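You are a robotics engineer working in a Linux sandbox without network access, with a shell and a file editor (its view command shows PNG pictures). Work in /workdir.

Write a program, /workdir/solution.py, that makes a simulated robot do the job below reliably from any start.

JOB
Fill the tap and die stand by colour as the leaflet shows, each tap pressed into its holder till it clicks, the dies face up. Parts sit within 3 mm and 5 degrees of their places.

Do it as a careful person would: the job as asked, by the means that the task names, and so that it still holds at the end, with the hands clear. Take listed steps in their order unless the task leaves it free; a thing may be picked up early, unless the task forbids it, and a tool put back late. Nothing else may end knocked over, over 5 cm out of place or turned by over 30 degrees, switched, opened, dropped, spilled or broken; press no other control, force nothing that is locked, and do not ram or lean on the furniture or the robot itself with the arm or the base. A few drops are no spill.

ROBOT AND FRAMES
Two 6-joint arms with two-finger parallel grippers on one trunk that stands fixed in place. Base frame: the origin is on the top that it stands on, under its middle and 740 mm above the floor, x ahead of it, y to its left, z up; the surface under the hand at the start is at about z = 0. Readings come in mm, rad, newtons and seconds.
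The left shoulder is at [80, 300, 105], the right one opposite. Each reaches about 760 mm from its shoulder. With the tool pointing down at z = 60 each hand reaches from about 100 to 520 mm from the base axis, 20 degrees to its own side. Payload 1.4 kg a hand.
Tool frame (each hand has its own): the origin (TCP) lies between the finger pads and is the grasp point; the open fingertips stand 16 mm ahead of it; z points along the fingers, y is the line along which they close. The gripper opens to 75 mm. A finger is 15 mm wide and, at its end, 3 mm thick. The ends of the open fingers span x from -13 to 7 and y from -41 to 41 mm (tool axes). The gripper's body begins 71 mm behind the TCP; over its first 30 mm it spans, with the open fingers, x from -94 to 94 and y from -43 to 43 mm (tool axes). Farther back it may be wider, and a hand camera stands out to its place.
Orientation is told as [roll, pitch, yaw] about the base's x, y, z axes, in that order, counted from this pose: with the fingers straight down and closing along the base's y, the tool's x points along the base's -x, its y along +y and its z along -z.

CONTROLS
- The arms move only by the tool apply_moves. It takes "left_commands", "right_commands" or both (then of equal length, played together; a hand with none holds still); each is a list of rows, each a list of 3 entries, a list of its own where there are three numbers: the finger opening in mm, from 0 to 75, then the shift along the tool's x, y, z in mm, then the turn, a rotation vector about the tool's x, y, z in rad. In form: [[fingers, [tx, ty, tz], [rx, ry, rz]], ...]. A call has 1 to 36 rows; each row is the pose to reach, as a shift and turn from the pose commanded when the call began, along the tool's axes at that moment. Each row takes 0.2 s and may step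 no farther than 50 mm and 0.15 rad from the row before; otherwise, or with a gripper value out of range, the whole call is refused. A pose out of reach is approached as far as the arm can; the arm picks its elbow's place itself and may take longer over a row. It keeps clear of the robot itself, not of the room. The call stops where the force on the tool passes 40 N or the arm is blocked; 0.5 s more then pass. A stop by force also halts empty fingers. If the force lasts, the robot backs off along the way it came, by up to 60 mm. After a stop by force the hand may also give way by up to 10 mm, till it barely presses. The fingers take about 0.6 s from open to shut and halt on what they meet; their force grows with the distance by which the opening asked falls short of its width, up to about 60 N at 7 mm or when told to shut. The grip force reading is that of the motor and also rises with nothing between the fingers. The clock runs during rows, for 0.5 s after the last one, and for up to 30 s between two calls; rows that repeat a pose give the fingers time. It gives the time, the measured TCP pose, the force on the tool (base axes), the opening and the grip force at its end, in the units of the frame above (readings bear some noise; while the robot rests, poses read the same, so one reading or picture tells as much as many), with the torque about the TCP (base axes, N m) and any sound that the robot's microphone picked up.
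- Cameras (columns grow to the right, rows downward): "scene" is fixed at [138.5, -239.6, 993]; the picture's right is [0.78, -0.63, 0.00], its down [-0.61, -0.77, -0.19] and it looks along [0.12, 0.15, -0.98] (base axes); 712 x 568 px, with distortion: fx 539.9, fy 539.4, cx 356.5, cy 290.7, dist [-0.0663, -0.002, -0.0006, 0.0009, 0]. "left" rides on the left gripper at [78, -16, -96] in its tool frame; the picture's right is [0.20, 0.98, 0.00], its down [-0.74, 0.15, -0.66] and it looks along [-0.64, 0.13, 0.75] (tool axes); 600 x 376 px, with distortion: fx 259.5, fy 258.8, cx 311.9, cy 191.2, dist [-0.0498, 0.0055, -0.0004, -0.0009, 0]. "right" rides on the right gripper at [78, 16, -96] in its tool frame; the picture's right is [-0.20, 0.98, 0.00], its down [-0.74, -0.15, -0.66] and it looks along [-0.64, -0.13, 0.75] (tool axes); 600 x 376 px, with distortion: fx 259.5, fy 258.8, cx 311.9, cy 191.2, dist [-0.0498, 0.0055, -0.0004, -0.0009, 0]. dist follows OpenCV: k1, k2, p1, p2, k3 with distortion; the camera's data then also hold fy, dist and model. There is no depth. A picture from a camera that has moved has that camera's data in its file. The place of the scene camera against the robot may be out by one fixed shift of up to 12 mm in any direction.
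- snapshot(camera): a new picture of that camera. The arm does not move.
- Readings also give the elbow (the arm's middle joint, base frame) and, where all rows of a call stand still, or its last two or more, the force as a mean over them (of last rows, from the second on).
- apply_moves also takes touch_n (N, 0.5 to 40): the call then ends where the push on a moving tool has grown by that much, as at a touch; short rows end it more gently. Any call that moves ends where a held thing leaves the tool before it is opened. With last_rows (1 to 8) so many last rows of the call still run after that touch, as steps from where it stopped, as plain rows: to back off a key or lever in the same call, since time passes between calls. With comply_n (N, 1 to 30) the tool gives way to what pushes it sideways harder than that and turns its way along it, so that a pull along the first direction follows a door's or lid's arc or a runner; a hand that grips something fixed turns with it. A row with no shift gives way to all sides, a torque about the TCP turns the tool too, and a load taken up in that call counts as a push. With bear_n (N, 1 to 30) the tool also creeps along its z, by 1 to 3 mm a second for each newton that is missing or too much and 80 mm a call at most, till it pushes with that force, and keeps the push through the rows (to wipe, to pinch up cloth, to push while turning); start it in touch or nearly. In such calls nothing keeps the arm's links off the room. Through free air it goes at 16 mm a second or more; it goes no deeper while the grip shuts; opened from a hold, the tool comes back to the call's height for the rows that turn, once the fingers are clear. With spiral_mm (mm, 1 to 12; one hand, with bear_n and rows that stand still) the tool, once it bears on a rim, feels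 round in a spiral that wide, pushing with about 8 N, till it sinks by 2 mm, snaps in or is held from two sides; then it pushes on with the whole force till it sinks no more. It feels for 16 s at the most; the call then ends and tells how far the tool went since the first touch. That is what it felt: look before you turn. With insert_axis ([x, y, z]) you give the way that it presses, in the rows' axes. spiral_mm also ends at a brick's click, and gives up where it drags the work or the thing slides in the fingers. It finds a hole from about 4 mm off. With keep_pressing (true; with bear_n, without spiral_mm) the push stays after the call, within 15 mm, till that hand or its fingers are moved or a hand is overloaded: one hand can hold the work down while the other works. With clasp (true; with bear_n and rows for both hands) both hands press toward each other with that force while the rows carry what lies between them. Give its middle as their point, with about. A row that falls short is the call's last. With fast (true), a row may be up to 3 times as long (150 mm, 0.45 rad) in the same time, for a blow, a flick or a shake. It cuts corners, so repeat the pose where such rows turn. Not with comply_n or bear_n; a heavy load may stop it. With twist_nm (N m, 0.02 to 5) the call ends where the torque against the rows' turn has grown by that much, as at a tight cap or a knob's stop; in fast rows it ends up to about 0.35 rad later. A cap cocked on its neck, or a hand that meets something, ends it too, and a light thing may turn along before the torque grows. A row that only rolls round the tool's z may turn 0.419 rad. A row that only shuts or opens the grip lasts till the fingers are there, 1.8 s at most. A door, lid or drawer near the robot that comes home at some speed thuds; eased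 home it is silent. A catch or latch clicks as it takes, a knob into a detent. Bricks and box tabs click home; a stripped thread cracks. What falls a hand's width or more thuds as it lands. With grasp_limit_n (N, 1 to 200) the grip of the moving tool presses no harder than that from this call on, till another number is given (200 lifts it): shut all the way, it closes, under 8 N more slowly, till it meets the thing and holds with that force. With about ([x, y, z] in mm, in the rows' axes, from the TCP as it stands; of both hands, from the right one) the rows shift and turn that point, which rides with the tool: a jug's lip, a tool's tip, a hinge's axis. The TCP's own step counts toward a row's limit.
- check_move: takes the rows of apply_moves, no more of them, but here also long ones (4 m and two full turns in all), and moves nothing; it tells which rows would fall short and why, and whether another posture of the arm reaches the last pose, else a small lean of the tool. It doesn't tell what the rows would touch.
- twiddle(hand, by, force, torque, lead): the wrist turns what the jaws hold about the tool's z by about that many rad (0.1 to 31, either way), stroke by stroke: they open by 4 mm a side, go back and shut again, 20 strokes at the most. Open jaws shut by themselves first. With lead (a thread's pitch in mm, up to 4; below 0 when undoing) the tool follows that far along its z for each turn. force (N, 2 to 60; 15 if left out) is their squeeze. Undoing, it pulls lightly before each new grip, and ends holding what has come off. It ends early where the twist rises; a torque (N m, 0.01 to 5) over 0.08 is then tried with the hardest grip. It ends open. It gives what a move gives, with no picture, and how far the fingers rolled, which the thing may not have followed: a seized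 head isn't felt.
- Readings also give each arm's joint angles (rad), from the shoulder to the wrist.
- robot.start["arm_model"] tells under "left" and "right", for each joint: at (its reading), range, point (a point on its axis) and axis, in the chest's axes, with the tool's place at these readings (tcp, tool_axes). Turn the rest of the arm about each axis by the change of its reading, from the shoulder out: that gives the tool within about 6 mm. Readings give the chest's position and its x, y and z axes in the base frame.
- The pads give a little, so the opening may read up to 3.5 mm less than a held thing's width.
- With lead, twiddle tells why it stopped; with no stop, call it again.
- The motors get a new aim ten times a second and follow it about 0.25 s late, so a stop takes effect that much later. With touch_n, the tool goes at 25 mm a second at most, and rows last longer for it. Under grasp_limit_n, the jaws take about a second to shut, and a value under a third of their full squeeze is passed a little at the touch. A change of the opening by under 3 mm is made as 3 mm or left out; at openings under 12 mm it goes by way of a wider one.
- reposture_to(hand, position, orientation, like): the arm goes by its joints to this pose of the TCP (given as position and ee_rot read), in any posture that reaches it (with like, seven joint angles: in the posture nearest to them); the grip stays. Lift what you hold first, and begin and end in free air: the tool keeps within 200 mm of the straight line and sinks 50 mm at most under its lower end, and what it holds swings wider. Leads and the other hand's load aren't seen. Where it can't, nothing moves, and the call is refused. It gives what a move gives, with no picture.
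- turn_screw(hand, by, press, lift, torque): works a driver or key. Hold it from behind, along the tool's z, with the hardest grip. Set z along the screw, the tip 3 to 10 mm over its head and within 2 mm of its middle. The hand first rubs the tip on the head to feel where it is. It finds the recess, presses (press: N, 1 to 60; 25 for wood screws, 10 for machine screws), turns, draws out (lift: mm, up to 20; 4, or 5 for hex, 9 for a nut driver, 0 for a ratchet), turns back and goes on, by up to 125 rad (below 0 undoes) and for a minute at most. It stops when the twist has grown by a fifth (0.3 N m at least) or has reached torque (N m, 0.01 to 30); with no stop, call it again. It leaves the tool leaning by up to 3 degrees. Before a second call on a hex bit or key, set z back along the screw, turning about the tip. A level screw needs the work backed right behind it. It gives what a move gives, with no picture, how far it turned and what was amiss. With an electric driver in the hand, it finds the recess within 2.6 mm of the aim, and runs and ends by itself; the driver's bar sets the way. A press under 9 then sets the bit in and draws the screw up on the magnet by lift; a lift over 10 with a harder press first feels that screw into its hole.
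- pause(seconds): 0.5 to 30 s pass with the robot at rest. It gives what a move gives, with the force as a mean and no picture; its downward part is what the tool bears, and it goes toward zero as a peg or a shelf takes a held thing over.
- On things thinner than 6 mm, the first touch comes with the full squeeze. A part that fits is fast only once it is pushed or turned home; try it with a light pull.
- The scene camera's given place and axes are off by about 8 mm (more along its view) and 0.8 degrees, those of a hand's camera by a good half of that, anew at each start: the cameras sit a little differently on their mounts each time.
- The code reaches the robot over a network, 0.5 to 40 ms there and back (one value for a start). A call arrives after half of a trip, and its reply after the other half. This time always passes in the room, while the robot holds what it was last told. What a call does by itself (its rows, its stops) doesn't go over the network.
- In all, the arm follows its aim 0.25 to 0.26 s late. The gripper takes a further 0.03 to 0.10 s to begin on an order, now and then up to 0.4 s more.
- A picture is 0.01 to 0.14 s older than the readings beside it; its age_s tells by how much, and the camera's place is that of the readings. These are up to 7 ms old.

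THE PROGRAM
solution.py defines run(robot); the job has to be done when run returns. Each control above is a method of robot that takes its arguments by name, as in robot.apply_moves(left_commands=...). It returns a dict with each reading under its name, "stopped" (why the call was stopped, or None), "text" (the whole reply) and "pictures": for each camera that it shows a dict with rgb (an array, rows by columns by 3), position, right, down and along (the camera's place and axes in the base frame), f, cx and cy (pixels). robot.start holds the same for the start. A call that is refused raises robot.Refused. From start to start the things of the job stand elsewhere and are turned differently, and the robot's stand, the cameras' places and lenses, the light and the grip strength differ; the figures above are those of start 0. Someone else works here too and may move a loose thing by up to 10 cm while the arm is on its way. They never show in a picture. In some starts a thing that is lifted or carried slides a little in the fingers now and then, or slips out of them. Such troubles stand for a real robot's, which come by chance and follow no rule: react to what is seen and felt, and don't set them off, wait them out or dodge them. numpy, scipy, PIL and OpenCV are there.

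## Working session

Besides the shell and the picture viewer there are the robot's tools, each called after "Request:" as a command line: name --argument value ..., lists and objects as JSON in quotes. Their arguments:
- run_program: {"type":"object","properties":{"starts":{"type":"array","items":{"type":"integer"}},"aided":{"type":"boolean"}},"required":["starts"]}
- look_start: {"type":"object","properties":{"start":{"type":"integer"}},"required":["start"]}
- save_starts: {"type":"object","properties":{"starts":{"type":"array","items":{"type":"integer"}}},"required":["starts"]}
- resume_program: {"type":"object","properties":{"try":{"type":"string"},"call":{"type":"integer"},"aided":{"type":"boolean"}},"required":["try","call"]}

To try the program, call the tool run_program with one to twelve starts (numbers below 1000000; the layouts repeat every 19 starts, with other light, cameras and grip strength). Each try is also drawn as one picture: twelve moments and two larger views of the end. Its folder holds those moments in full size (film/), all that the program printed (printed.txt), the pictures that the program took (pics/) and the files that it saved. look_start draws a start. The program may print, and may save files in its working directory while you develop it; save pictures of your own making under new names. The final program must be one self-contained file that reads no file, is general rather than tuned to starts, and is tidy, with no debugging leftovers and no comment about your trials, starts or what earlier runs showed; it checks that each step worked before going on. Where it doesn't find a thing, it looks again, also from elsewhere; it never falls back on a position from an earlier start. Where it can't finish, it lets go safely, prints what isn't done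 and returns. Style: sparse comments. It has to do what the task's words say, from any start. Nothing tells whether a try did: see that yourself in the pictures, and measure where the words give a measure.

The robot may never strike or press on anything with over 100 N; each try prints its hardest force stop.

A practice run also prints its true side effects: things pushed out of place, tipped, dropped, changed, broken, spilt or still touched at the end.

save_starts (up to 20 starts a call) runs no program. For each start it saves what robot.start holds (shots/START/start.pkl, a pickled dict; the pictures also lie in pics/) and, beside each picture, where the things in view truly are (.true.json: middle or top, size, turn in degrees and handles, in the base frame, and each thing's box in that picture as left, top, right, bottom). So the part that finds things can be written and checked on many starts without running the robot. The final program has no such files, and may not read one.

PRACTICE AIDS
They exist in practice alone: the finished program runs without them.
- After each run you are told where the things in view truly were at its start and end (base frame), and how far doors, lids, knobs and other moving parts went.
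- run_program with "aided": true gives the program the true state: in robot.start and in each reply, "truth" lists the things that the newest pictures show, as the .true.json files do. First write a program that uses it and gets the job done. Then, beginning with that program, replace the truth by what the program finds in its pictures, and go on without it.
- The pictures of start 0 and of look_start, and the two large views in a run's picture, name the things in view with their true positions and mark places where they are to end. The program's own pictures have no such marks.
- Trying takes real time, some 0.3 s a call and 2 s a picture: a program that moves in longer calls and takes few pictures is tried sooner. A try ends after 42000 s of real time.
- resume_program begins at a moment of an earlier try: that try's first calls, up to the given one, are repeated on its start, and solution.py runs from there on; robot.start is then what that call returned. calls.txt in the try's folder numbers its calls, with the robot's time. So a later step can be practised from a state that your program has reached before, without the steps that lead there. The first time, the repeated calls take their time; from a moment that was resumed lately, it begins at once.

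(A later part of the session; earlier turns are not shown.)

Request:
run_program --starts '[3]' --aided true

```text
start 3: the program ran to its end; ended at 22 s after 31 calls; force stops 0; side effects: none; picture: runs/003_start3/film.png
truly, at the start (base frame, mm): yellow tap holder middle [211.0, -413.0, 23.0], turned -51.0 degrees; yellow banded die middle [512.0, 96.0, 6.0], turned -19.0 degrees; red tap holder middle [483.0, -348.0, 23.0], turned 45.0 degrees; red banded die middle [242.0, 71.0, 7.0], turned 180.0 degrees; green tap holder middle [202.0, -289.0, 23.0], turned 158.0 degrees; green banded die middle [366.0, 77.0, 9.0], turned 39.0 degrees; blue tap holder middle [349.0, -415.0, 23.0], turned -140.0 degrees; blue banded die middle [212.0, 182.0, 11.0], turned -172.0 degrees; yellow ringed tap middle [402.0, 6.0, 49.0], turned -90.0 degrees; red ringed tap middle [272.0, 6.0, 54.0], turned -90.0 degrees; green ringed tap middle [467.0, 6.0, 61.0], turned -90.0 degrees; blue ringed tap middle [337.0, 6.0, 64.0], turned -90.0 degrees; knurled nut middle [357.0, 338.0, 86.0], turned -90.0 degrees; chaser middle [381.0, 359.0, 45.0], turned -45.0 degrees; pipe guide middle [357.0, 383.0, 77.0], turned -90.0 degrees; die head cover middle [357.0, 383.0, 71.0], turned -90.0 degrees
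truly, at the end (base frame, mm): yellow tap holder middle [211.0, -413.0, 23.0], turned -51.0 degrees; yellow banded die middle [512.0, 96.0, 6.0], turned -19.0 degrees; red tap holder middle [483.0, -348.0, 23.0], turned 45.0 degrees; red banded die middle [242.0, 71.0, 7.0], turned 180.0 degrees; green tap holder middle [202.0, -289.0, 23.0], turned 158.0 degrees; green banded die middle [366.0, 77.0, 9.0], turned 39.0 degrees; blue tap holder middle [349.0, -415.0, 23.0], turned -140.0 degrees; blue banded die middle [212.0, 182.0, 11.0], turned -172.0 degrees; yellow ringed tap middle [402.0, 6.0, 49.0], turned -90.0 degrees; red ringed tap middle [272.0, 6.0, 54.0], turned -90.0 degrees; green ringed tap middle [467.0, 6.0, 61.0], turned -90.0 degrees; blue ringed tap middle [337.0, 6.0, 64.0], turned -90.0 degrees; knurled nut middle [357.0, 338.0, 86.0], turned -90.0 degrees; chaser middle [381.0, 359.0, 45.0], turned -45.0 degrees; pipe guide middle [357.0, 383.0, 77.0], turned -90.0 degrees; die head cover middle [357.0, 383.0, 71.0], turned -90.0 degrees
452, 0.0, 1.169, 1.518, 1.557, 0.012]
10.4 [399.7, -297.0, 149.5] [0.014, -0.002, -0.01] [1.9, 0.4, 1.8] [0.0, 0.452, 0.0, 1.169, 1.517, 1.557, 0.012]
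11.1 [397.6, -297.2, 147.7] [0.014, 0.009, -0.01] [2.8, 0.2, 2.0] [0.0, 0.452, 0.0, 1.182, 1.517, 1.557, 0.012]
11.8 [394.5, -297.1, 144.7] [0.014, 0.023, -0.012] [4.4, -0.6, 1.7] [0.0, 0.45, 0.0, 1.196, 1.517, 1.557, 0.01]
12.5 [391.7, -297.3, 143.5] [0.014, 0.029, -0.012] [3.6, 0.6, 1.6] [0.0, 0.445, 0.0, 1.21, 1.517, 1.557, 0.012]
13.2 [389.1, -297.3, 144.2] [0.014, 0.032, -0.012] [3.8, 1.1, 2.3] [0.0, 0.436, 0.0, 1.222, 1.517, 1.557, 0.01]
13.9 [385.3, -297.3, 144.5] [0.014, 0.037, -0.012] [4.3, 0.4, 0.0] [0.0, 0.424, 0.0, 1.237, 1.517, 1.557, 0.01]
14.7 [384.0, -297.2, 144.8] [0.014, 0.037, -0.012] [4.2, 0.1, 0.3] [0.0, 0.419, 0.0, 1.244, 1.517, 1.557, 0.01]
15.4 [383.6, -297.4, 143.3] [0.014, 0.039, -0.012] [4.5, 0.0, 1.7] [0.0, 0.417, 0.0, 1.255, 1.508, 1.557, 0.01]
16.1 [383.0, -297.4, 140.9] [0.014, 0.04, -0.012] [3.9, 2.1, 2.4] [0.0, 0.415, 0.0, 1.265, 1.501, 1.557, 0.01]
16.8 [382.8, -297.7, 139.1] [0.014, 0.04, -0.012] [3.6, 0.3, 1.4] [-0.002, 0.414, 0.0, 1.278, 1.492, 1.557, 0.01]
17.5 [382.5, -297.4, 137.0] [0.014, 0.04, -0.012] [3.2, -0.4, 0.8] [-0.002, 0.41, 0.0, 1.288, 1.482, 1.557, 0.01]
18.2 [383.0, -297.5, 135.4] [0.014, 0.039, -0.012] [3.9, 0.0, 1.4] [0.0, 0.41, 0.0, 1.295, 1.475, 1.557, 0.01]
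18.9 [382.2, -297.7, 132.4] [0.014, 0.042, -0.012] [4.2, -0.1, 1.0] [-0.002, 0.41, 0.0, 1.309, 1.466, 1.557, 0.01]
19.7 [382.9, -297.5, 131.5] [0.014, 0.038, -0.012] [3.5, 0.0, 1.0] [-0.002, 0.408, 0.0, 1.312, 1.459, 1.557, 0.01]
20.5 [382.3, -297.6, 128.1] [0.014, 0.04, -0.012] [3.4, 0.1, 1.3] [-0.002, 0.407, 0.0, 1.328, 1.447, 1.557, 0.01]
clock: 22.0
left_position: [397.2, 293.4, 106.4]
left_ee_rot: [-0.016, 0.012, 0.005]
left_force: [0.7, -1.0, -0.1]
left_mean force: [-0.23, -0.07, 0.21]
left_wrist_torque: [-0.03, -0.03, 0.0]
left_finger_gap: 75.1
left_gripper_force: 0.1
left_joint angles: [0.009, 0.438, 0.0, 1.365, 1.351, 1.555, 0.016]
left_elbow: [191.9, 299.1, 344.0]
right_position: [382.3, -297.6, 128.1]
right_ee_rot: [0.014, 0.04, -0.012]
right_force: [2.5, 0.1, 1.3]
right_mean force: [3.64, 0.16, 1.05]
right_wrist_torque: [-0.01, 0.06, -0.04]
right_finger_gap: 75.1
right_gripper_force: 0.2
right_joint angles: [-0.002, 0.407, 0.0, 1.328, 1.447, 1.557, 0.01]
right_elbow: [184.9, -300.0, 346.8]
chest position: [0.0, 0.0, 105.0]
chest axes: [[1.0, 0.0, 0.0], [0.0, 1.0, 0.0], [0.0, 0.0, 1.0]]
```

```bash
cd /workdir; ls -R runs/003_start3 | head -60; cut -c1-900 runs/003_start3/printed.txt | head -80; head -5 runs/003_start3/calls.txt
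```

```text
runs/003_start3:
calls.txt
film
film.png
pics
printed.txt
solution.py

runs/003_start3/film:
00_0s.png
01_0s.png
02_5s.png
03_5s.png
04_10s.png
05_10s.png
06_16s.png
07_16s.png
08_22s.png
09_22s.png
10_22s.png
11_22s.png

runs/003_start3/pics:
000_left.json
000_left.png
000_right.json
000_right.png
000_scene.json
000_scene.png
002_right.json
002_right.png
/workdir/runs/003_start3 ['Refused', 'start']
dict_keys(['stopped', 'text', 'clock', 'left_position', 'left_ee_rot', 'left_force', 'left_wrist_torque', 'left_finger_gap', 'left_gripper_force', 'left_joint angles', 'left_elbow', 'right_position', 'right_ee_rot', 'right_force', 'right_wrist_torque', 'right_finger_gap', 'right_gripper_force', 'right_joint angles', 'right_elbow', 'chest position', 'chest axes', 'truth', 'pictures', 'arm_model'])
0.44168853759765625
clock: 0.9
left_position: [397.2, 293.3, 106.4]
left_ee_rot: [-0.016, 0.012, 0.005]
left_force: [1.0, 0.5, -0.5]
left_wrist_torque: [0.01, 0.02, 0.0]
left_finger_gap: 75.1
left_gripper_force: 0.1
left_joint angles: [0.01, 0.438, 0.0, 1.365, 1.351, 1.555, 0.016]
left_elbow: [191.9, 299.1, 344.0]
right_position: [400.6, -294.1, 149.1]
right_ee_rot: [0.014, -0.005, -0.005]
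right_force: [-1.5, -0.9, -0.7]
right_wrist_torque: [-0.02, -0.04, -0.02]
right_finger_gap: 75.1
right_gripper_force: 0.0
right_joint angles: [0.009, 0.452, 0.0, 1.171, 1.511, 1.557, 0.014]
right_elbow: [194.9, -299.2, 342.1]
right hand out of reach, approached as far as the arm can: row 2 (row 2: joint 4 at its end (1 is at the shoulder); short by 12.0 mm and 0.0 rad)
right joints allow a turn about the tool's z of: [2.094, -2.094]
chest position: [0.0, 0.0, 105.0]
chest axes: [[1.0, 0.0, 0.0], [0.0, 1.0, 0.0], [0.0, 0.0, 1.0]]
dict_keys(['stopped', 'text', 'clock', 'left_position', 'left_ee_rot', 'left_force', 'left_wrist_torque', 'left_finger_gap', 'left_gripper_force', 'left_joint angles', 'left_elbow', 'right_position', 'right_ee_rot', 'right_force', 'right_wrist_torque', 'right_finger_gap', 'right_gripper_force', 'right_joint angles', 'right_elbow', 'right hand out of reach, approached as far as the arm can', "right joints allow a turn about the tool's z of", 'chest position', 'chest axes', 'truth', 'pictures']) dict_keys([])
[{'name': 'yellow tap holder', 'centre': [211.0, -413.0, 23.0], 'size': [38.0, 38.0, 46.0], 'yaw': -51.0, 'tilt': 0, 'foot_top_z': [0.0, 46.0]}, {'name': 'yellow banded die', 'centre': [512.0, 96.0, 6.0], 'size': [30.0, 30.0, 11.0], 'yaw': -19.0, 'tilt': 0, 'foot_top_z': [0.0, 11.0]}, {'name': 'red tap holder', 'centre': [483.0, -348.0, 23.0], 'size': [38.0, 38.0, 46.0], 'yaw': 45.0, 'tilt': 0, 'foot_top_z': [0.0, 46.0]}, {'name': 'red banded die', 'centre': [242.0, 71.0, 7.0], 'size': [38.0, 38.0, 14.0], 'yaw': 180.0, 'tilt': 0, 'foot_top_z': [0.0, 14.0]}, {'name': 'green tap holder', 'centre': [202.0, -289.0, 23.0], 'size': [38.0, 38.0, 46.0], 'yaw': 158.0, 'tilt': 0, 'foot_top_z': [0.0, 46.0]}, {'name': 'green banded die', 'centre': [366.0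, 77.0, 9.0], 'size': [45.0, 45.0, 18.0], 'yaw': 39.0, 'tilt': 0, 'foot_top_z': [0.0, 18.0]}, {'name': 'blue tap holder', 'centre': [349.0, -415.0, 
0.41249632835388184
taken
dict_keys(['stopped', 'text', 'taken', 'truth', 'pictures']) dict_keys(['right'])
{'stopped': None, 'text': 'right hand would fall short: row 1 (row 1: joint 4 at its end (1 is at the shoulder); short by 296.0 mm and 0.0 rad; no clear posture reaches the last pose from here)', 'right hand would fall short': 'row 1 (row 1: joint 4 at its end (1 is at the shoulder); short by 296.0 mm and 0.0 rad; no clear posture reaches the last pose from here)', 'truth': [{'name': 'yellow tap holder', 'centre': [211.0, -413.0, 23.0], 'size': [38.0, 38.0, 46.0], 'yaw': -51.0, 'tilt': 0, 'foot_top_z': [0.0, 46.0]}, {'name': 'yellow banded die', 'centre': [512.0, 96.0, 6.0], 'size': [30.0, 30.0, 11.0], 'yaw': -19.0, 'tilt': 0, 'foot_top_z': [0.0, 11.0]}, {'name': 'red tap holder', 'centre': [483.0, -348.0, 23.0], 'size': [38.0, 38.0, 46.0], 'yaw': 45.0, 'tilt': 0, 'foot_top_z': [0.0, 46.0]}, {'name': 'red banded die', 'centre': [242.0, 71.0, 7.0], 'size': [38.0, 38.0, 14.0], 'yaw': 180.0
1.7 [399.5, -293.8, 149.0] [0.014, 0.0, -0.005] [-2.9, 0.0, -1.7] [0.009, 0.452, 0.0, 1.171, 1.517, 1.557, 0.014]
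2.4 [399.3, -293.3, 149.1] [0.014, 0.0, -0.003] [-2.6, -0.3, -1.0] [0.01, 0.452, 0.0, 1.171, 1.518, 1.557, 0.016]
3.1 [399.1, -292.9, 149.3] [0.014, 0.0, -0.003] [-1.3, 0.6, -0.8] [0.012, 0.452, 0.0, 1.171, 1.518, 1.557, 0.016]
3.8 [399.2, -293.3, 149.4] [0.014, 0.0, -0.003] [-1.5, -0.3, -0.1] [0.012, 0.452, 0.0, 1.171, 1.518, 1.557, 0.016]
4.5 [399.1, -293.9, 149.3] [0.014, 0.0, -0.005] [-2.2, -0.2, -1.4] [0.01, 0.452, 0.0, 1.171, 1.518, 1.557, 0.014]
5.3 [399.2, -294.2, 149.3] [0.014, 0.0, -0.005] [-1.9, 0.9, -1.2] [0.009, 0.452, 0.0, 1.171, 1.518, 1.557, 0.014]
6.0 [399.2, -294.7, 149.4] [0.014, 0.0, -0.007] [-1.7, 0.4, -0.8] [0.007, 0.452, 0.0, 1.169, 1.518, 1.557, 0.014]
6.7 [399.2, -294.7, 149.4] [0.014, 0.0, -0.007] [-2.4, 0.0, -1.6] [0.007, 0.452, 0.0, 1.169, 1.518, 1.557, 0.014]
7.4 [399.4, -295.2, 149.3] [0.014, 0.0, -0.008] [-1.4, 0.6, -0.4] [0.005, 0.452, 0.0, 1.169, 1.518, 1.557, 0.014]
8.1 [399.4, -295.8, 149.6] [0.014, 0.0, -0.008] [-3.2, 1.2, -1.6] [0.003, 0.452, 0.0, 1.169, 1.518, 1.557, 0.014]
8.9 [399.6, -296.8, 149.4] [0.014, 0.0, -0.012] [-1.3, 0.6, -0.3] [0.002, 0.452, 0.0, 1.169, 1.518, 1.557, 0.012]
9.7 [399.7, -297.0, 149.4] [0.014, 0.0, -0.01] [-0.3, 0.5, 0.5] [0.0, 0.452, 0.0, 1.169, 1.518, 1.557, 0.012]
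10.4 [399.7, -297.0, 149.5] [0.014, -0.002, -0.01] [1.9, 0.4, 1.8] [0.0, 0.452, 0.0, 1.169, 1.517, 1.557, 0.012]
11.1 [397.6, -297.2, 147.7] [0.014, 0.009, -0.01] [2.8, 0.2, 2.0] [0.0, 0.452, 0.0, 1.182, 1.517, 1.557, 0.012]
11.8 [394.5, -297.1, 144.7] [0.014, 0.023, -0.012] [4.4, -0.6, 1.7] [0.0, 0.45, 0.0, 1.196, 1.517, 1.557, 0.01]
12.5 [391.7, -297.3, 143.5] [0.014, 0.029, -0.012] [3.6, 0.6, 1.6] [0.0, 0.445, 0.0, 1.21, 1.517, 1.557, 0.012]
13.2 [389.1, -297.3, 144.2] [0.014, 0.032, -0.012] [3.8, 1.1, 2.3] [0.0, 0.436, 0.0, 1.222, 1.517, 1.557, 0.01]
13.9 [385.3, -297.3, 144.5] [0.014, 0.037, -0.012] [4.3, 0.4, 0.0] [0.0, 0.424, 0.0, 1.237, 1.517, 1.557, 0.01]
14.7 [384.0, -297.2, 144.8] [0.014, 0.037, -0.012] [4.2, 0.1, 0.3] [0.0, 0.419, 0.0, 1.244, 1.517, 1.557, 0.01]
15.4 [383.6, -297.4, 143.3] [0.014, 0.039, -0.012] [4.5, 0.0, 1.7] [0.0, 0.417, 0.0, 1.255, 1.508, 1.557, 0.01]
16.1 [383.0, -297.4, 140.9] [0.014, 0.04, -0.012] [3.9, 2.1, 2.4] [0.0, 0.415, 0.0, 1.265, 1.501, 1.557, 0.01]
16.8 [382.8, -297.7, 139.1] [0.014, 0.04, -0.012] [3.6, 0.3, 1.4] [-0.002, 0.414, 0.0, 1.278, 1.492, 1.557, 0.01]
17.5 [382.5, -297.4, 137.0] [0.014, 0.04, -0.012] [3.2, -0.4, 0.8] [-0.002, 0.41, 0.0, 1.288, 1.482, 1.557, 0.01]
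18.2 [383.0, -297.5, 135.4] [0.014, 0.039, -0.012] [3.9, 0.0, 1.4] [0.0, 0.41, 0.0, 1.295, 1.475, 1.557, 0.01]
18.9 [382.2, -297.7, 132.4] [0.014, 0.042, -0.012] [4.2, -0.1, 1.0] [-0.002, 0.41, 0.0, 1.309, 1.466, 1.557, 0.01]
19.7 [382.9, -297.5, 131.5] [0.014, 0.038, -0.012] [3.5, 0.0, 1.0] [-0.002, 0.408, 0.0, 1.312, 1.459, 1.557, 0.01]
20.5 [382.3, -297.6, 128.1] [0.014, 0.04, -0.012] [3.4, 0.1, 1.3] [-0.002, 0.407, 0.0, 1.328, 1.447, 1.557, 0.01]
clock: 22.0
left_position: [397.2, 293.4, 106.4]
left_ee_rot: [-0.016, 0.012, 0.005]
left_force: [0.7, -1.0, -0.1]
left_mean force: [-0.23, -0.07, 0.21]
left_wrist_torque: [-0.03, -0.03, 0.0]
left_finger_gap: 75.1
left_gripper_force: 0.1
left_joint angles: [0.009, 0.438, 0.0, 1.365, 1.351, 1.555, 0.016]
left_elbow: [191.9, 299.1, 344.0]
right_position: [382.3, -297.6, 128.1]
right_ee_rot: [0.014, 0.04, -0.012]
right_force: [2.5, 0.1, 1.3]
right_mean force: [3.64, 0.16, 1.05]
right_wrist_torque: [-0.01, 0.06, -0.04]
right_finger_gap: 75.1
right_gripper_force: 0.2
right_joint angles: [-0.002, 0.407, 0.0, 1.328, 1.447, 1.557, 0.01]
right_elbow: [184.9, -300.0, 346.8]
chest position: [0.0, 0.0, 105.0]
chest axes: [[1.0, 0.0, 0.0], [0.0, 1.0, 0.0], [0.0, 0.0, 1.0]]
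1 0.9 s apply_moves
2 0.9 s snapshot
3 1.0 s check_move
4 1.7 s apply_moves
5 2.4 s apply_moves
```

View /workdir/runs/003_start3/film.png

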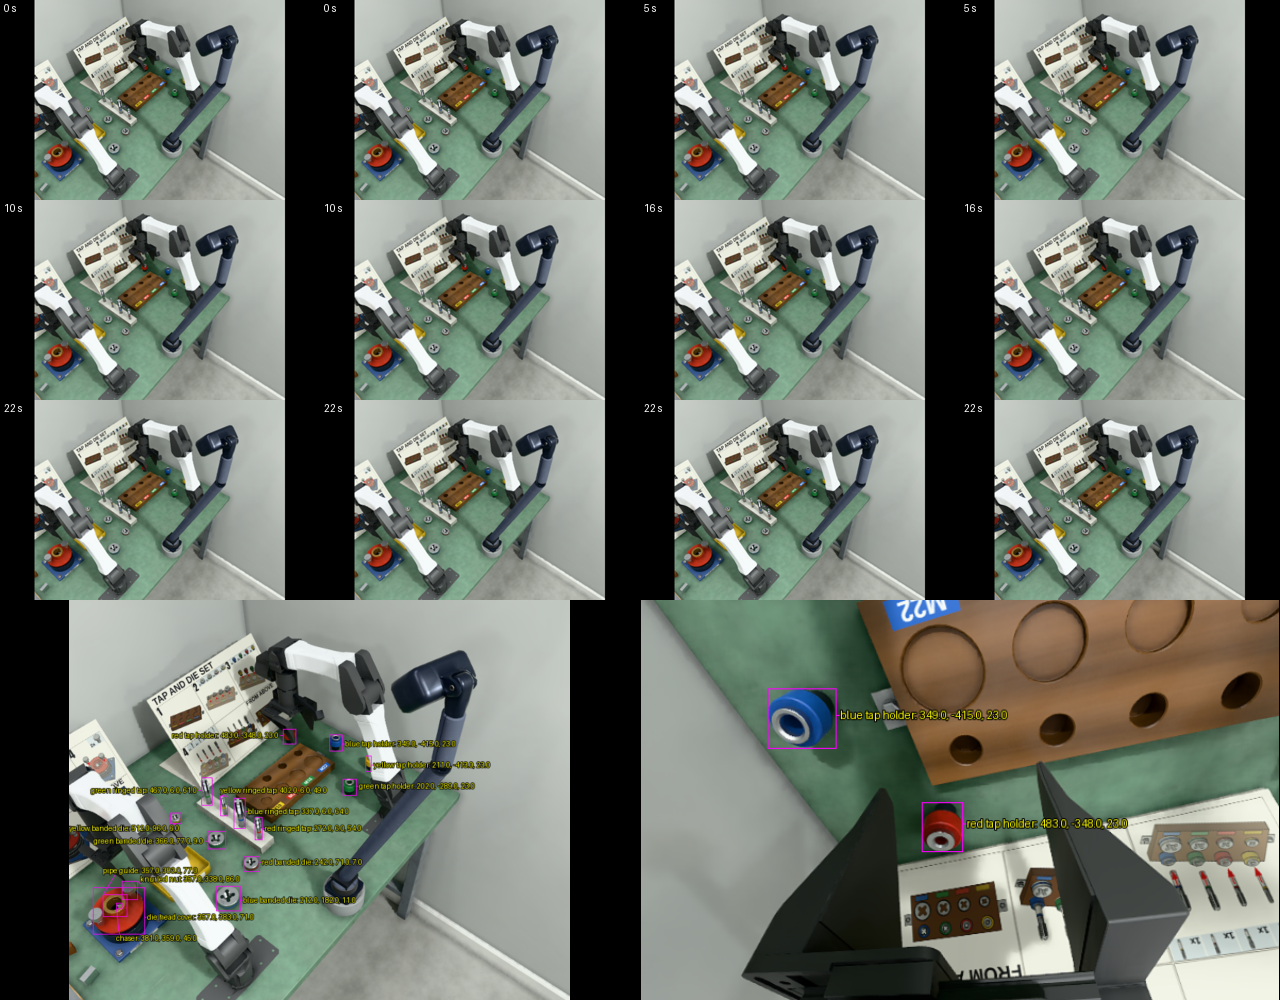

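```bash
cd /workdir; mkdir -p dev; cat > dev/kin0.py <<'EOF'
import numpy as np, pickle
from scipy.spatial.transform import Rotation as Rot
DOWN = np.diag([-1.0, 1.0, -1.0])
J = [0, 1, 3, 4, 5, 6]
def rotv(v): return Rot.from_rotvec(v).as_matrix()
def logv(R): return Rot.from_matrix(R).as_rotvec()
def pose(R, p):
    T = np.eye(4); T[:3, :3] = R; T[:3, 3] = p; return T
def inv(T): return pose(T[:3, :3].T, -T[:3, :3].T @ T[:3, 3])
def tool_rot(yaw, tilt): return rotv([0, 0, yaw]) @ rotv([0, -tilt, 0]) @ DOWN
def read_pose(r, s): return pose(Rot.from_euler('xyz', r[s + '_ee_rot']).as_matrix() @ DOWN, r[s + '_position'])
class Kin:
    def __init__(s, m, chest):
        s.at = np.array(m['at'])[J]; s.rng = np.array(m['range'])[J]
        s.pt = np.array(m['point'])[J] + chest
        s.ax = np.array(m['axis'])[J]; s.ax /= np.linalg.norm(s.ax, axis=1)[:, None]
        s.T0 = pose(Rot.from_matrix(np.array(m['tool_axes']).T).as_matrix(), np.array(m['tcp']) + chest)
    def fk(s, q, jac=False):
        T = np.eye(4); ax = []; pt = []
        for i in range(6):
            ax.append(T[:3, :3] @ s.ax[i]); pt.append(T[:3, :3] @ s.pt[i] + T[:3, 3])
            R = rotv(s.ax[i] * (q[i] - s.at[i]))
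            T = T @ pose(R, s.pt[i] - R @ s.pt[i])
        T = T @ s.T0
        if not jac: return T
        ax = np.array(ax); pt = np.array(pt)
        return T, np.vstack([np.cross(ax, T[:3, 3] - pt).T, ax.T]), pt, ax
    def ik(s, T, q=None):
        q = s.at.copy() if q is None else np.array(q, float)
        W = np.array([1, 1, 1, 200, 200, 200.])
        for _ in range(60):
            F, Jm, _, _ = s.fk(q, True)
            e = np.r_[T[:3, 3] - F[:3, 3], logv(T[:3, :3] @ F[:3, :3].T)] * W
            if np.linalg.norm(e) < 1e-4: break
            A = Jm * W[:, None]
            d = np.linalg.solve(A.T @ A + 1.0 * np.eye(6), A.T @ e)
            q += d * min(1, 0.3 / np.abs(d).max())
        ok = np.linalg.norm(e) < 0.01 and (q > s.rng[:, 0]).all() and (q < s.rng[:, 1]).all()
        return q, ok
EOF
cat > dev/t1.py <<'EOF'
from kin0 import *
for st in (3,0,12):
    d=pickle.load(open(f'/workdir/shots/{st}/start.pkl','rb'))
    for s in ('left','right'):
        k=Kin(d['arm_model'][s],np.array([0,0,105.]))
        p=d['pictures'][s]
        C=pose(np.c_[p['right'],p['down'],p['along']],p['position'])
        print(s,np.round(inv(k.T0)@C,4)[:3].tolist())
        print(np.round(k.fk(np.array([0,0,0,0,np.pi/2,0])),3)[:3].tolist())
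for z in (10,40,100,140,180):
  for t in (-20,-10,0,10,20,30,40,50,60):
    ok=[r for r in range(60,760,10) if k.ik(pose(tool_rot(0,np.radians(t)),[60+r,-300,z]))[1]]
    print(z,t,(ok[0],ok[-1]) if ok else None,end='; ')
  print()
EOF
cd dev; python3 t1.py
```

```text
left [[0.2038, -0.7384, -0.6429, 78.2327], [0.979, 0.1535, 0.134, -16.1822], [-0.0003, -0.6567, 0.7541, -96.274]]
[[1.0, 0.0, -0.0, 63.909], [-0.0, 1.0, -0.0, 299.962], [0.0, 0.0, 1.0, 854.311]]
right [[-0.2017, -0.7388, -0.6431, 77.7158], [0.9795, -0.1524, -0.1321, 16.7538], [-0.0004, -0.6566, 0.7542, -97.1333]]
[[1.0, 0.0, -0.0, 63.91], [-0.0, 1.0, -0.0, -300.028], [0.0, 0.0, 1.0, 854.354]]
left [[0.2029, -0.7391, -0.6423, 78.4256], [0.9792, 0.1538, 0.1324, -16.2451], [0.0009, -0.6558, 0.7549, -96.094]]
[[1.0, -0.0, -0.0, 63.811], [0.0, 1.0, 0.0, 300.054], [0.0, -0.0, 1.0, 854.263]]
right [[-0.2028, -0.7393, -0.6421, 78.7421], [0.9793, -0.1521, -0.1339, 15.8746], [0.0015, -0.6559, 0.7548, -97.0341]]
[[1.0, 0.0, -0.0, 63.95], [-0.0, 1.0, 0.0, -300.012], [0.0, -0.0, 1.0, 854.312]]
left [[0.2015, -0.7392, -0.6426, 77.8901], [0.9796, 0.1528, 0.1313, -16.3647], [0.0011, -0.6558, 0.7548, -96.5692]]
[[1.0, 0.0, 0.0, 64.04], [-0.0, 1.0, -0.0, 299.967], [-0.0, 0.0, 1.0, 854.312]]
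right [[-0.2045, -0.7387, -0.6422, 78.1756], [0.9789, -0.1534, -0.1354, 15.633], [0.0016, -0.6563, 0.7545, -97.2933]]
[[1.0, -0.0, 0.0, 64.153], [0.0, 1.0, 0.0, -299.968], [-0.0, -0.0, 1.0, 854.288]]
10 -20 (60, 360); 10 -10 (60, 410); 10 0 (60, 460); 10 10 (60, 510); 10 20 (60, 550); 10 30 (60, 600); 10 40 (110, 640); 10 50 (150, 680); 10 60 (270, 710); 
40 -20 (60, 330); 40 -10 (60, 390); 40 0 (60, 450); 40 10 (60, 500); 40 20 (60, 540); 40 30 (60, 590); 40 40 (90, 630); 40 50 (140, 670); 40 60 (190, 710); 
100 -20 (60, 250); 100 -10 (60, 330); 100 0 (60, 410); 100 10 (60, 470); 100 20 (60, 520); 100 30 (60, 560); 100 40 (60, 610); 100 50 (100, 650); 100 60 (150, 690); 
140 -20 None; 140 -10 (130, 250); 140 0 (90, 360); 140 10 (70, 440); 140 20 (60, 490); 140 30 (60, 540); 140 40 (60, 590); 140 50 (60, 640); 140 60 (120, 680); 
180 -20 None; 180 -10 None; 180 0 (220, 230); 180 10 (120, 380); 180 20 (90, 460); 180 30 (70, 510); 180 40 (60, 560); 180 50 (60, 610); 180 60 (60, 660); 
```

```bash
cd /workdir; cat > dev/e1.py <<'EOF'
LOG=[]
class Arm:
    def __init__(s, robot, side):
        s.robot, s.side = robot, side
        s.k = Kin(robot.start['arm_model'][side], np.array([0,0,105.]))
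        s.r = robot.start
        s.C = read_pose(robot.start, side); s.gap=75
    def rows(s, Ts, gap=None, **kw):
        if gap is not None: s.gap=gap
        for i in range(0,len(Ts),36):
            rows=[]
            for T in Ts[i:i+36]:
                D=inv(s.C)@T
                rows.append([s.gap, D[:3,3].tolist(), logv(D[:3,:3]).tolist()])
            s.r=s.robot.apply_moves(**{s.side+'_commands':rows},**kw)
            s.C=Ts[i:i+36][-1]
            if s.r['stopped'] or 'out of reach' in s.r['text']: print(s.r['text'])
        LOG.append(dict(kind='move',side=s.side,C=s.C,r={k:v for k,v in s.r.items() if k not in('pictures','truth')}))
    def go(s,T,gap=None,step=25,hold=1):
        d=T[:3,3]-s.C[:3,3]; w=logv(T[:3,:3]@s.C[:3,:3].T)
        n=max(1,int(np.ceil(max(np.linalg.norm(d)/step,np.linalg.norm(w)/0.12))))
        s.rows([pose(rotv(w*i/n)@s.C[:3,:3],s.C[:3,3]+d*i/n) for i in range(1,n+1)]+[T]*hold,gap)
    def snap(s,cam=None):
        r=s.robot.snapshot(camera=cam or s.side)
        LOG.append(dict(kind='pic',side=cam or s.side,C=s.C,pic=r['pictures'][cam or s.side],truth=r.get('truth'),r={k:v for k,v in s.r.items() if k not in('pictures','truth')}))
def run(robot):
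    rng=np.random.default_rng(1)
    a=Arm(robot,'right')
    a.snap()
    for g in (60,45,30,15,0):
        a.go(a.C,gap=g,hold=5); a.snap()
    a.go(a.C,gap=75,hold=3)
    n=0
    while n<45:
        p=np.array([rng.uniform(200,420),rng.uniform(-330,-120),rng.uniform(100,190)])
        az=np.arctan2(p[1]+300,p[0]-60)
        T=pose(tool_rot(az+rng.uniform(-1.0,1.0),rng.uniform(-0.1,0.5)),p)
        q,ok=a.k.ik(T)
        if not ok or q[3]>1.45: continue
        if any(not a.k.ik(pose(rotv(logv(T[:3,:3]@a.C[:3,:3].T)*f)@a.C[:3,:3],a.C[:3,3]*(1-f)+p*f))[1] for f in (.25,.5,.75)): continue
        cam=T@np.array([78,16,-96,1]); 
        if cam[1]<-400 or cam[1]>-70: continue
        a.go(T); a.snap(); n+=1
    pickle.dump(LOG,open('log.pkl','wb'))
EOF
cat dev/kin0.py dev/e1.py > solution.py
```

```text
(no output)
```

Request:
run_program --starts '[3,22]' --aided true

```text
start 3: the program ran to its end; ended at 125 s after 102 calls; force stops 0; side effects: none; picture: runs/004_start3/film.png
truly, at the start (base frame, mm): yellow tap holder middle [211.0, -413.0, 23.0], turned -51.0 degrees; yellow banded die middle [512.0, 96.0, 6.0], turned -19.0 degrees; red tap holder middle [483.0, -348.0, 23.0], turned 45.0 degrees; red banded die middle [242.0, 71.0, 7.0], turned 180.0 degrees; green tap holder middle [202.0, -289.0, 23.0], turned 158.0 degrees; green banded die middle [366.0, 77.0, 9.0], turned 39.0 degrees; blue tap holder middle [349.0, -415.0, 23.0], turned -140.0 degrees; blue banded die middle [212.0, 182.0, 11.0], turned -172.0 degrees; yellow ringed tap middle [402.0, 6.0, 49.0], turned -90.0 degrees; red ringed tap middle [272.0, 6.0, 54.0], turned -90.0 degrees; green ringed tap middle [467.0, 6.0, 61.0], turned -90.0 degrees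; blue ringed tap middle [337.0, 6.0, 64.0], turned -90.0 degrees; knurled nut middle [357.0, 338.0, 86.0], turned -90.0 degrees; chaser middle [381.0, 359.0, 45.0], turned -45.0 degrees; pipe guide middle [357.0, 383.0, 77.0], turned -90.0 degrees; die head cover middle [357.0, 383.0, 71.0], turned -90.0 degrees
truly, at the end (base frame, mm): yellow tap holder middle [211.0, -413.0, 23.0], turned -51.0 degrees; yellow banded die middle [512.0, 96.0, 6.0], turned -19.0 degrees; red tap holder middle [483.0, -348.0, 23.0], turned 45.0 degrees; red banded die middle [242.0, 71.0, 7.0], turned 180.0 degrees; green tap holder middle [202.0, -289.0, 23.0], turned 158.0 degrees; green banded die middle [366.0, 77.0, 9.0], turned 39.0 degrees; blue tap holder middle [349.0, -415.0, 23.0], turned -140.0 degrees; blue banded die middle [212.0, 182.0, 11.0], turned -172.0 degrees; yellow ringed tap middle [402.0, 6.0, 49.0], turned -90.0 degrees; red ringed tap middle [272.0, 6.0, 54.0], turned -90.0 degrees; green ringed tap middle [467.0, 6.0, 61.0], turned -90.0 degrees; blue ringed tap middle [337.0, 6.0, 64.0], turned -90.0 degrees; knurled nut middle [357.0, 338.0, 86.0], turned -90.0 degrees; chaser middle [381.0, 359.0, 45.0], turned -45.0 degrees; pipe guide middle [357.0, 383.0, 77.0], turned -90.0 degrees; die head cover middle [357.0, 383.0, 71.0], turned -90.0 degrees

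start 22: the program ran to its end; ended at 124 s after 102 calls; force stops 0; side effects: none; picture: runs/004_start22/film.png
truly, at the start (base frame, mm): yellow tap holder middle [211.0, -413.0, 23.0], turned -51.0 degrees; yellow banded die middle [512.0, 96.0, 6.0], turned -19.0 degrees; red tap holder middle [483.0, -348.0, 23.0], turned 45.0 degrees; red banded die middle [242.0, 71.0, 7.0], turned 180.0 degrees; green tap holder middle [202.0, -289.0, 23.0], turned 158.0 degrees; green banded die middle [366.0, 77.0, 9.0], turned 39.0 degrees; blue tap holder middle [349.0, -415.0, 23.0], turned -140.0 degrees; blue banded die middle [212.0, 182.0, 11.0], turned -172.0 degrees; yellow ringed tap middle [402.0, 6.0, 49.0], turned -90.0 degrees; red ringed tap middle [272.0, 6.0, 54.0], turned -90.0 degrees; green ringed tap middle [467.0, 6.0, 61.0], turned -90.0 degrees; blue ringed tap middle [337.0, 6.0, 64.0], turned -90.0 degrees; knurled nut middle [357.0, 338.0, 86.0], turned -90.0 degrees; pipe guide middle [357.0, 383.0, 77.0], turned -90.0 degrees; die head cover middle [357.0, 383.0, 71.0], turned -90.0 degrees; chaser middle [381.0, 407.0, 45.0], turned 45.0 degrees
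truly, at the end (base frame, mm): yellow tap holder middle [211.0, -413.0, 23.0], turned -51.0 degrees; yellow banded die middle [512.0, 96.0, 6.0], turned -19.0 degrees; red tap holder middle [483.0, -348.0, 23.0], turned 45.0 degrees; red banded die middle [242.0, 71.0, 7.0], turned 180.0 degrees; green banded die middle [366.0, 77.0, 9.0], turned 39.0 degrees; blue tap holder middle [349.0, -415.0, 23.0], turned -140.0 degrees; blue banded die middle [212.0, 182.0, 11.0], turned -172.0 degrees; yellow ringed tap middle [402.0, 6.0, 49.0], turned -90.0 degrees; red ringed tap middle [272.0, 6.0, 54.0], turned -90.0 degrees; green ringed tap middle [467.0, 6.0, 61.0], turned -90.0 degrees; blue ringed tap middle [337.0, 6.0, 64.0], turned -90.0 degrees; knurled nut middle [357.0, 338.0, 86.0], turned -90.0 degrees; pipe guide middle [357.0, 383.0, 77.0], turned -90.0 degrees; die head cover middle [357.0, 383.0, 71.0], turned -90.0 degrees; chaser middle [381.0, 407.0, 45.0], turned 45.0 degrees; scrap tray middle [357.0, 211.0, 15.0], turned -90.0 degrees
```

```bash
cd /workdir/dev; cat ../runs/004_start3/printed.txt | head; cat > t2.py <<'EOF'
from kin0 import *
import cv2
import matplotlib
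EOF
python3 t2.py; cat > t2.py <<'EOF'
from kin0 import *
import cv2
np.set_printoptions(precision=1,suppress=True,linewidth=160)
for st in (3,22):
    L=pickle.load(open(f'../runs/004_start{st}/log.pkl','rb'))
    d=pickle.load(open('/workdir/shots/3/start.pkl','rb'))
    k=Kin(d['arm_model']['right'],np.array([0,0,105.]))
    prev=None; E=[];D=[]
    for l in L:
        if l['kind']!='move': continue
        q=np.array(l['r']['right_joint angles'])[J]
        qc,_=k.ik(l['C'],q)
        if prev is not None: E.append((qc-q)*1000); D.append(qc-prev)
        prev=qc
    E=np.array(E);D=np.array(D)
    for j in range(6):
        up=E[D[:,j]>0.05,j]; dn=E[D[:,j]<-0.05,j]
        print(st,j,'up %.1f sd %.1f  down %.1f sd %.1f'%(up.mean(),up.std(),dn.mean(),dn.std()))
    P=[l['pic']['rgb'] for l in L if l['kind']=='pic']
    cv2.imwrite(f'../tmp/a{st}.png',np.vstack([np.hstack(P[i:i+3]) for i in (0,3,6,9)])[:,:,::-1])
EOF
python3 t2.py
```

```text
3 0 up 5.3 sd 2.9  down -6.3 sd 2.8
3 1 up 13.0 sd 2.7  down -12.1 sd 7.7
3 2 up 15.5 sd 9.4  down -22.5 sd 3.0
3 3 up 16.6 sd 3.7  down -9.0 sd 14.6
3 4 up 12.7 sd 2.7  down -15.8 sd 3.7
3 5 up 17.1 sd 4.1  down -20.6 sd 4.6
22 0 up 5.6 sd 3.3  down -5.9 sd 3.6
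22 1 up 14.7 sd 3.4  down -11.8 sd 8.8
22 2 up 13.3 sd 9.4  down -22.9 sd 4.0
22 3 up 17.0 sd 3.4  down -8.0 sd 13.8
22 4 up 14.8 sd 2.9  down -13.0 sd 2.9
22 5 up 18.6 sd 3.5  down -20.6 sd 4.1Traceback (most recent call last):
  File "/workdir/dev/t2.py", line 3, in <module>
    import matplotlib
ModuleNotFoundError: No module named 'matplotlib'
```

View /workdir/tmp/a22.png

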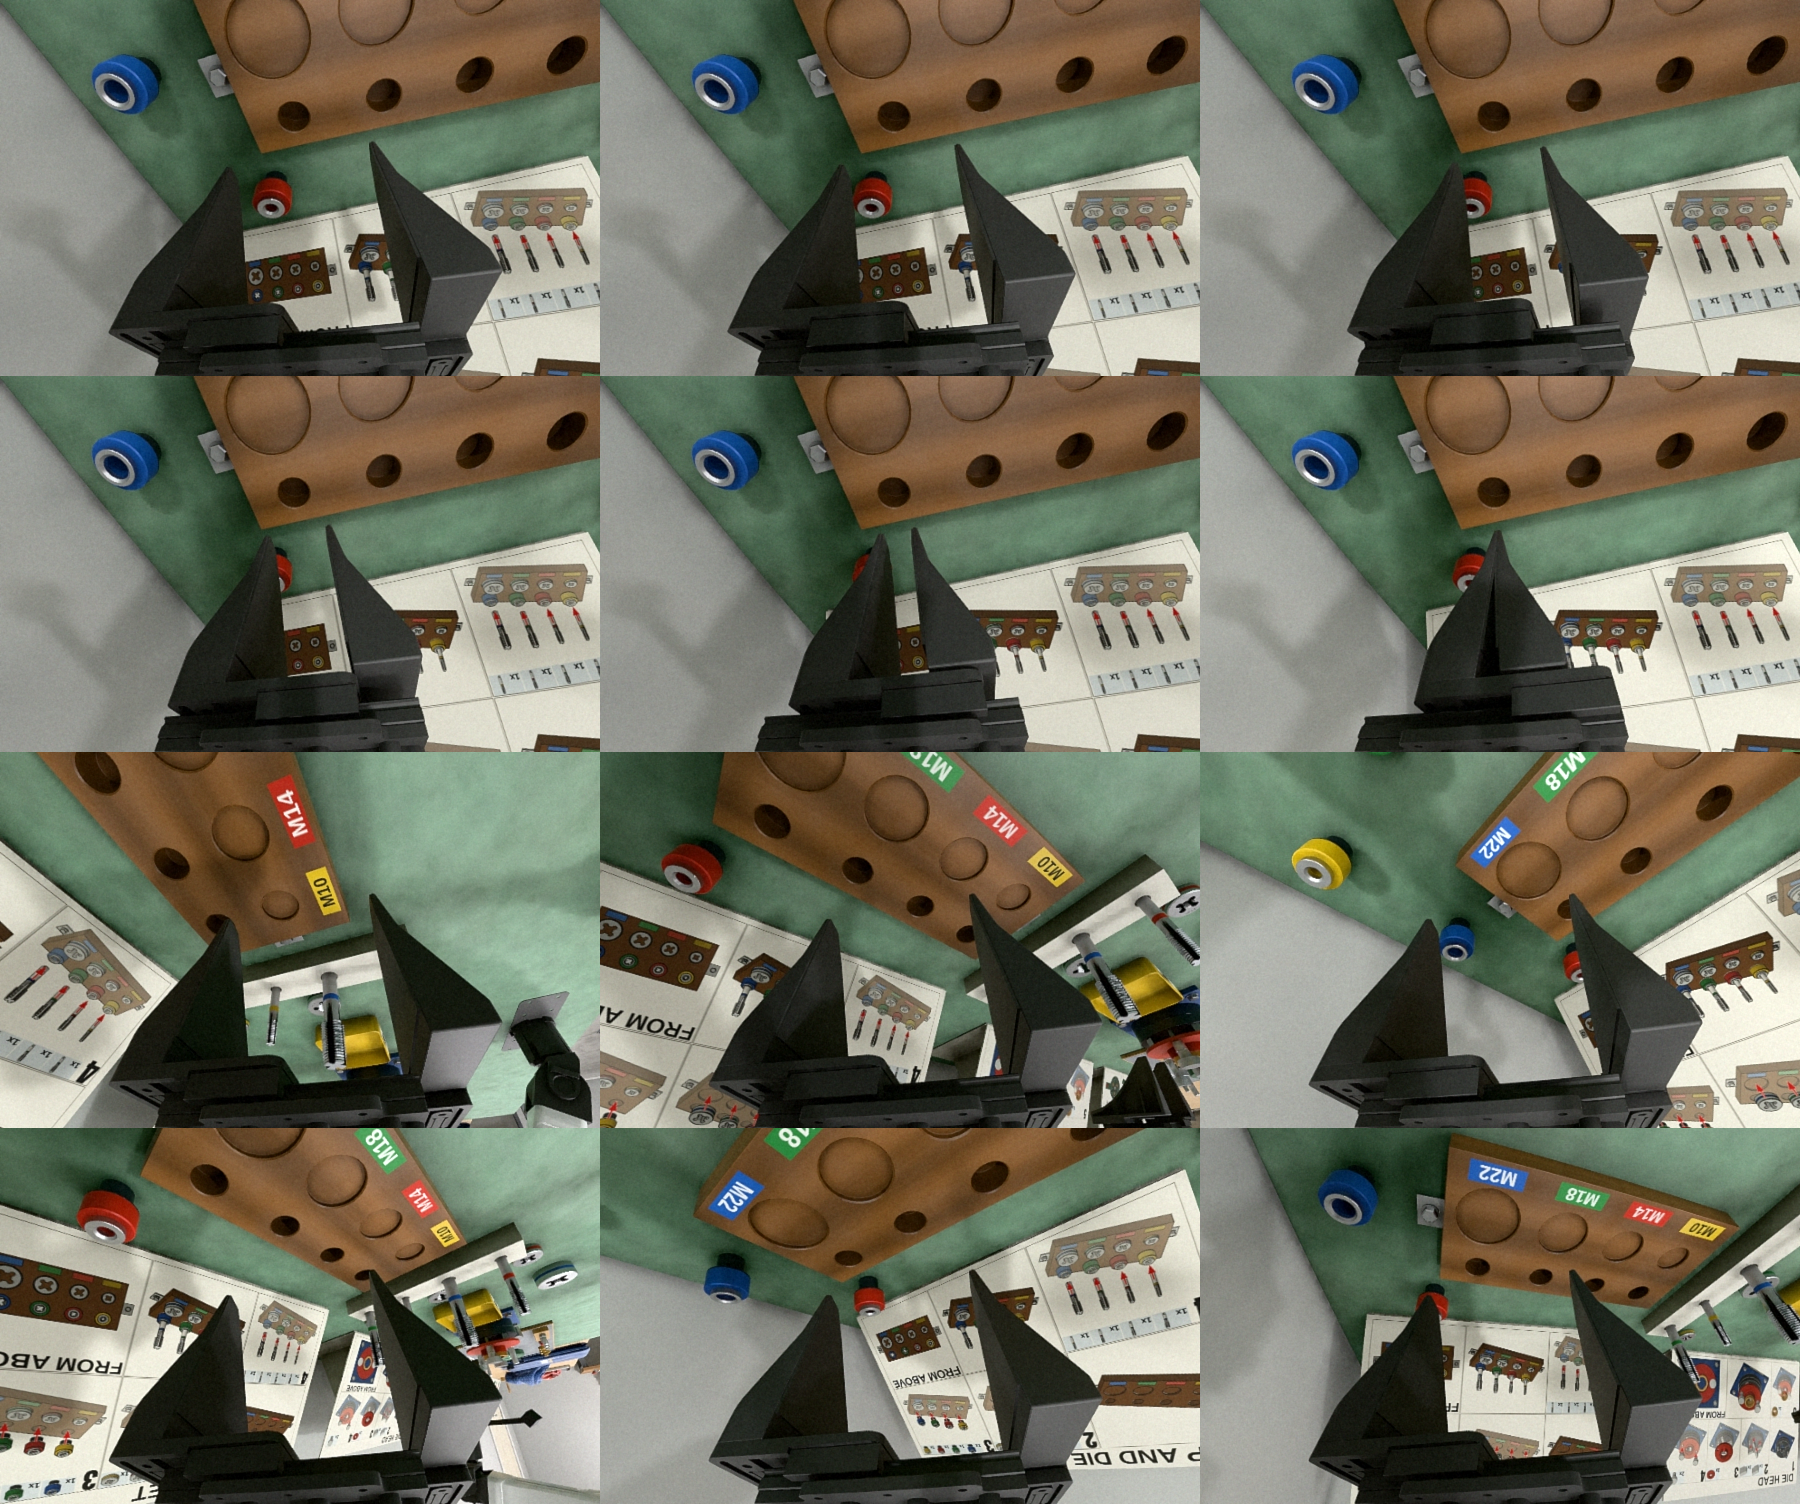

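```bash
cd /workdir/dev; cat > cam0.py <<'EOF'
from kin0 import *
import cv2
class Cam:
    def __init__(s,p,T=None):
        s.rgb=p['rgb']; s.f=np.array([p['f'],p['fy']]); s.c=np.array([p['cx'],p['cy']]); s.dist=np.array(p['dist'],float)
        s.T0=pose(Rot.from_matrix(np.c_[p['right'],p['down'],p['along']]).as_matrix(),p['position'])
        s.T=s.T0.copy() if T is None else T
    def pix(s,X):
        z=np.maximum(X[...,2],1e-3); x=X[...,0]/z; y=X[...,1]/z
        r2=np.minimum(x*x+y*y,4); k1,k2,p1,p2,k3=s.dist
        g=1+r2*(k1+r2*k2)
        return np.stack([(x*g+2*p1*x*y+p2*(r2+2*x*x))*s.f[0]+s.c[0],(y*g+p1*(r2+2*y*y)+2*p2*x*y)*s.f[1]+s.c[1]],-1)
    def proj(s,P,T=None):
        T=s.T if T is None else T
        return s.pix((np.asarray(P,float)-T[:3,3])@T[:3,:3])
    def ray(s,uv):
        K=np.array([[s.f[0],0,s.c[0]],[0,s.f[1],s.c[1]],[0,0,1]])
        x=cv2.undistortPointsIter(np.asarray(uv,float).reshape(-1,1,2),K,s.dist,None,None,(3,30,1e-9)).reshape(-1,2)
        return np.c_[x,np.ones(len(x))]
    def ortho(s,x0,x1,y0,y1,z,res,T=None):
        X,Y=np.meshgrid(np.arange(x1,x0,-res),np.arange(y1,y0,-res),indexing='ij')
        uv=s.proj(np.stack([X,Y,np.full_like(X,z,dtype=float)],-1),T).astype(np.float32)
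        return cv2.remap(s.rgb,uv[...,0],uv[...,1],cv2.INTER_CUBIC)
EOF
cat > t3.py <<'EOF'
from cam0 import *
import json
L=[l for l in pickle.load(open(f'../runs/004_start3/log.pkl','rb')) if l['kind']=='pic']
ims=[Cam(L[i]['pic']).ortho(230,450,-380,-20,30,0.6) for i in (0,6,7,9,10,11)]
d=pickle.load(open('/workdir/shots/3/start.pkl','rb'))
ims[0]=Cam(d['pictures']['scene']).ortho(230,450,-380,-20,30,0.6)
cv2.imwrite('../tmp/a.png',np.vstack([np.hstack(ims[i:i+2]) for i in (0,2,4)])[:,:,::-1])
print([t for t in L[7]['truth'] if 'box' in t])
EOF
python3 t3.py
```

```text
[]
```

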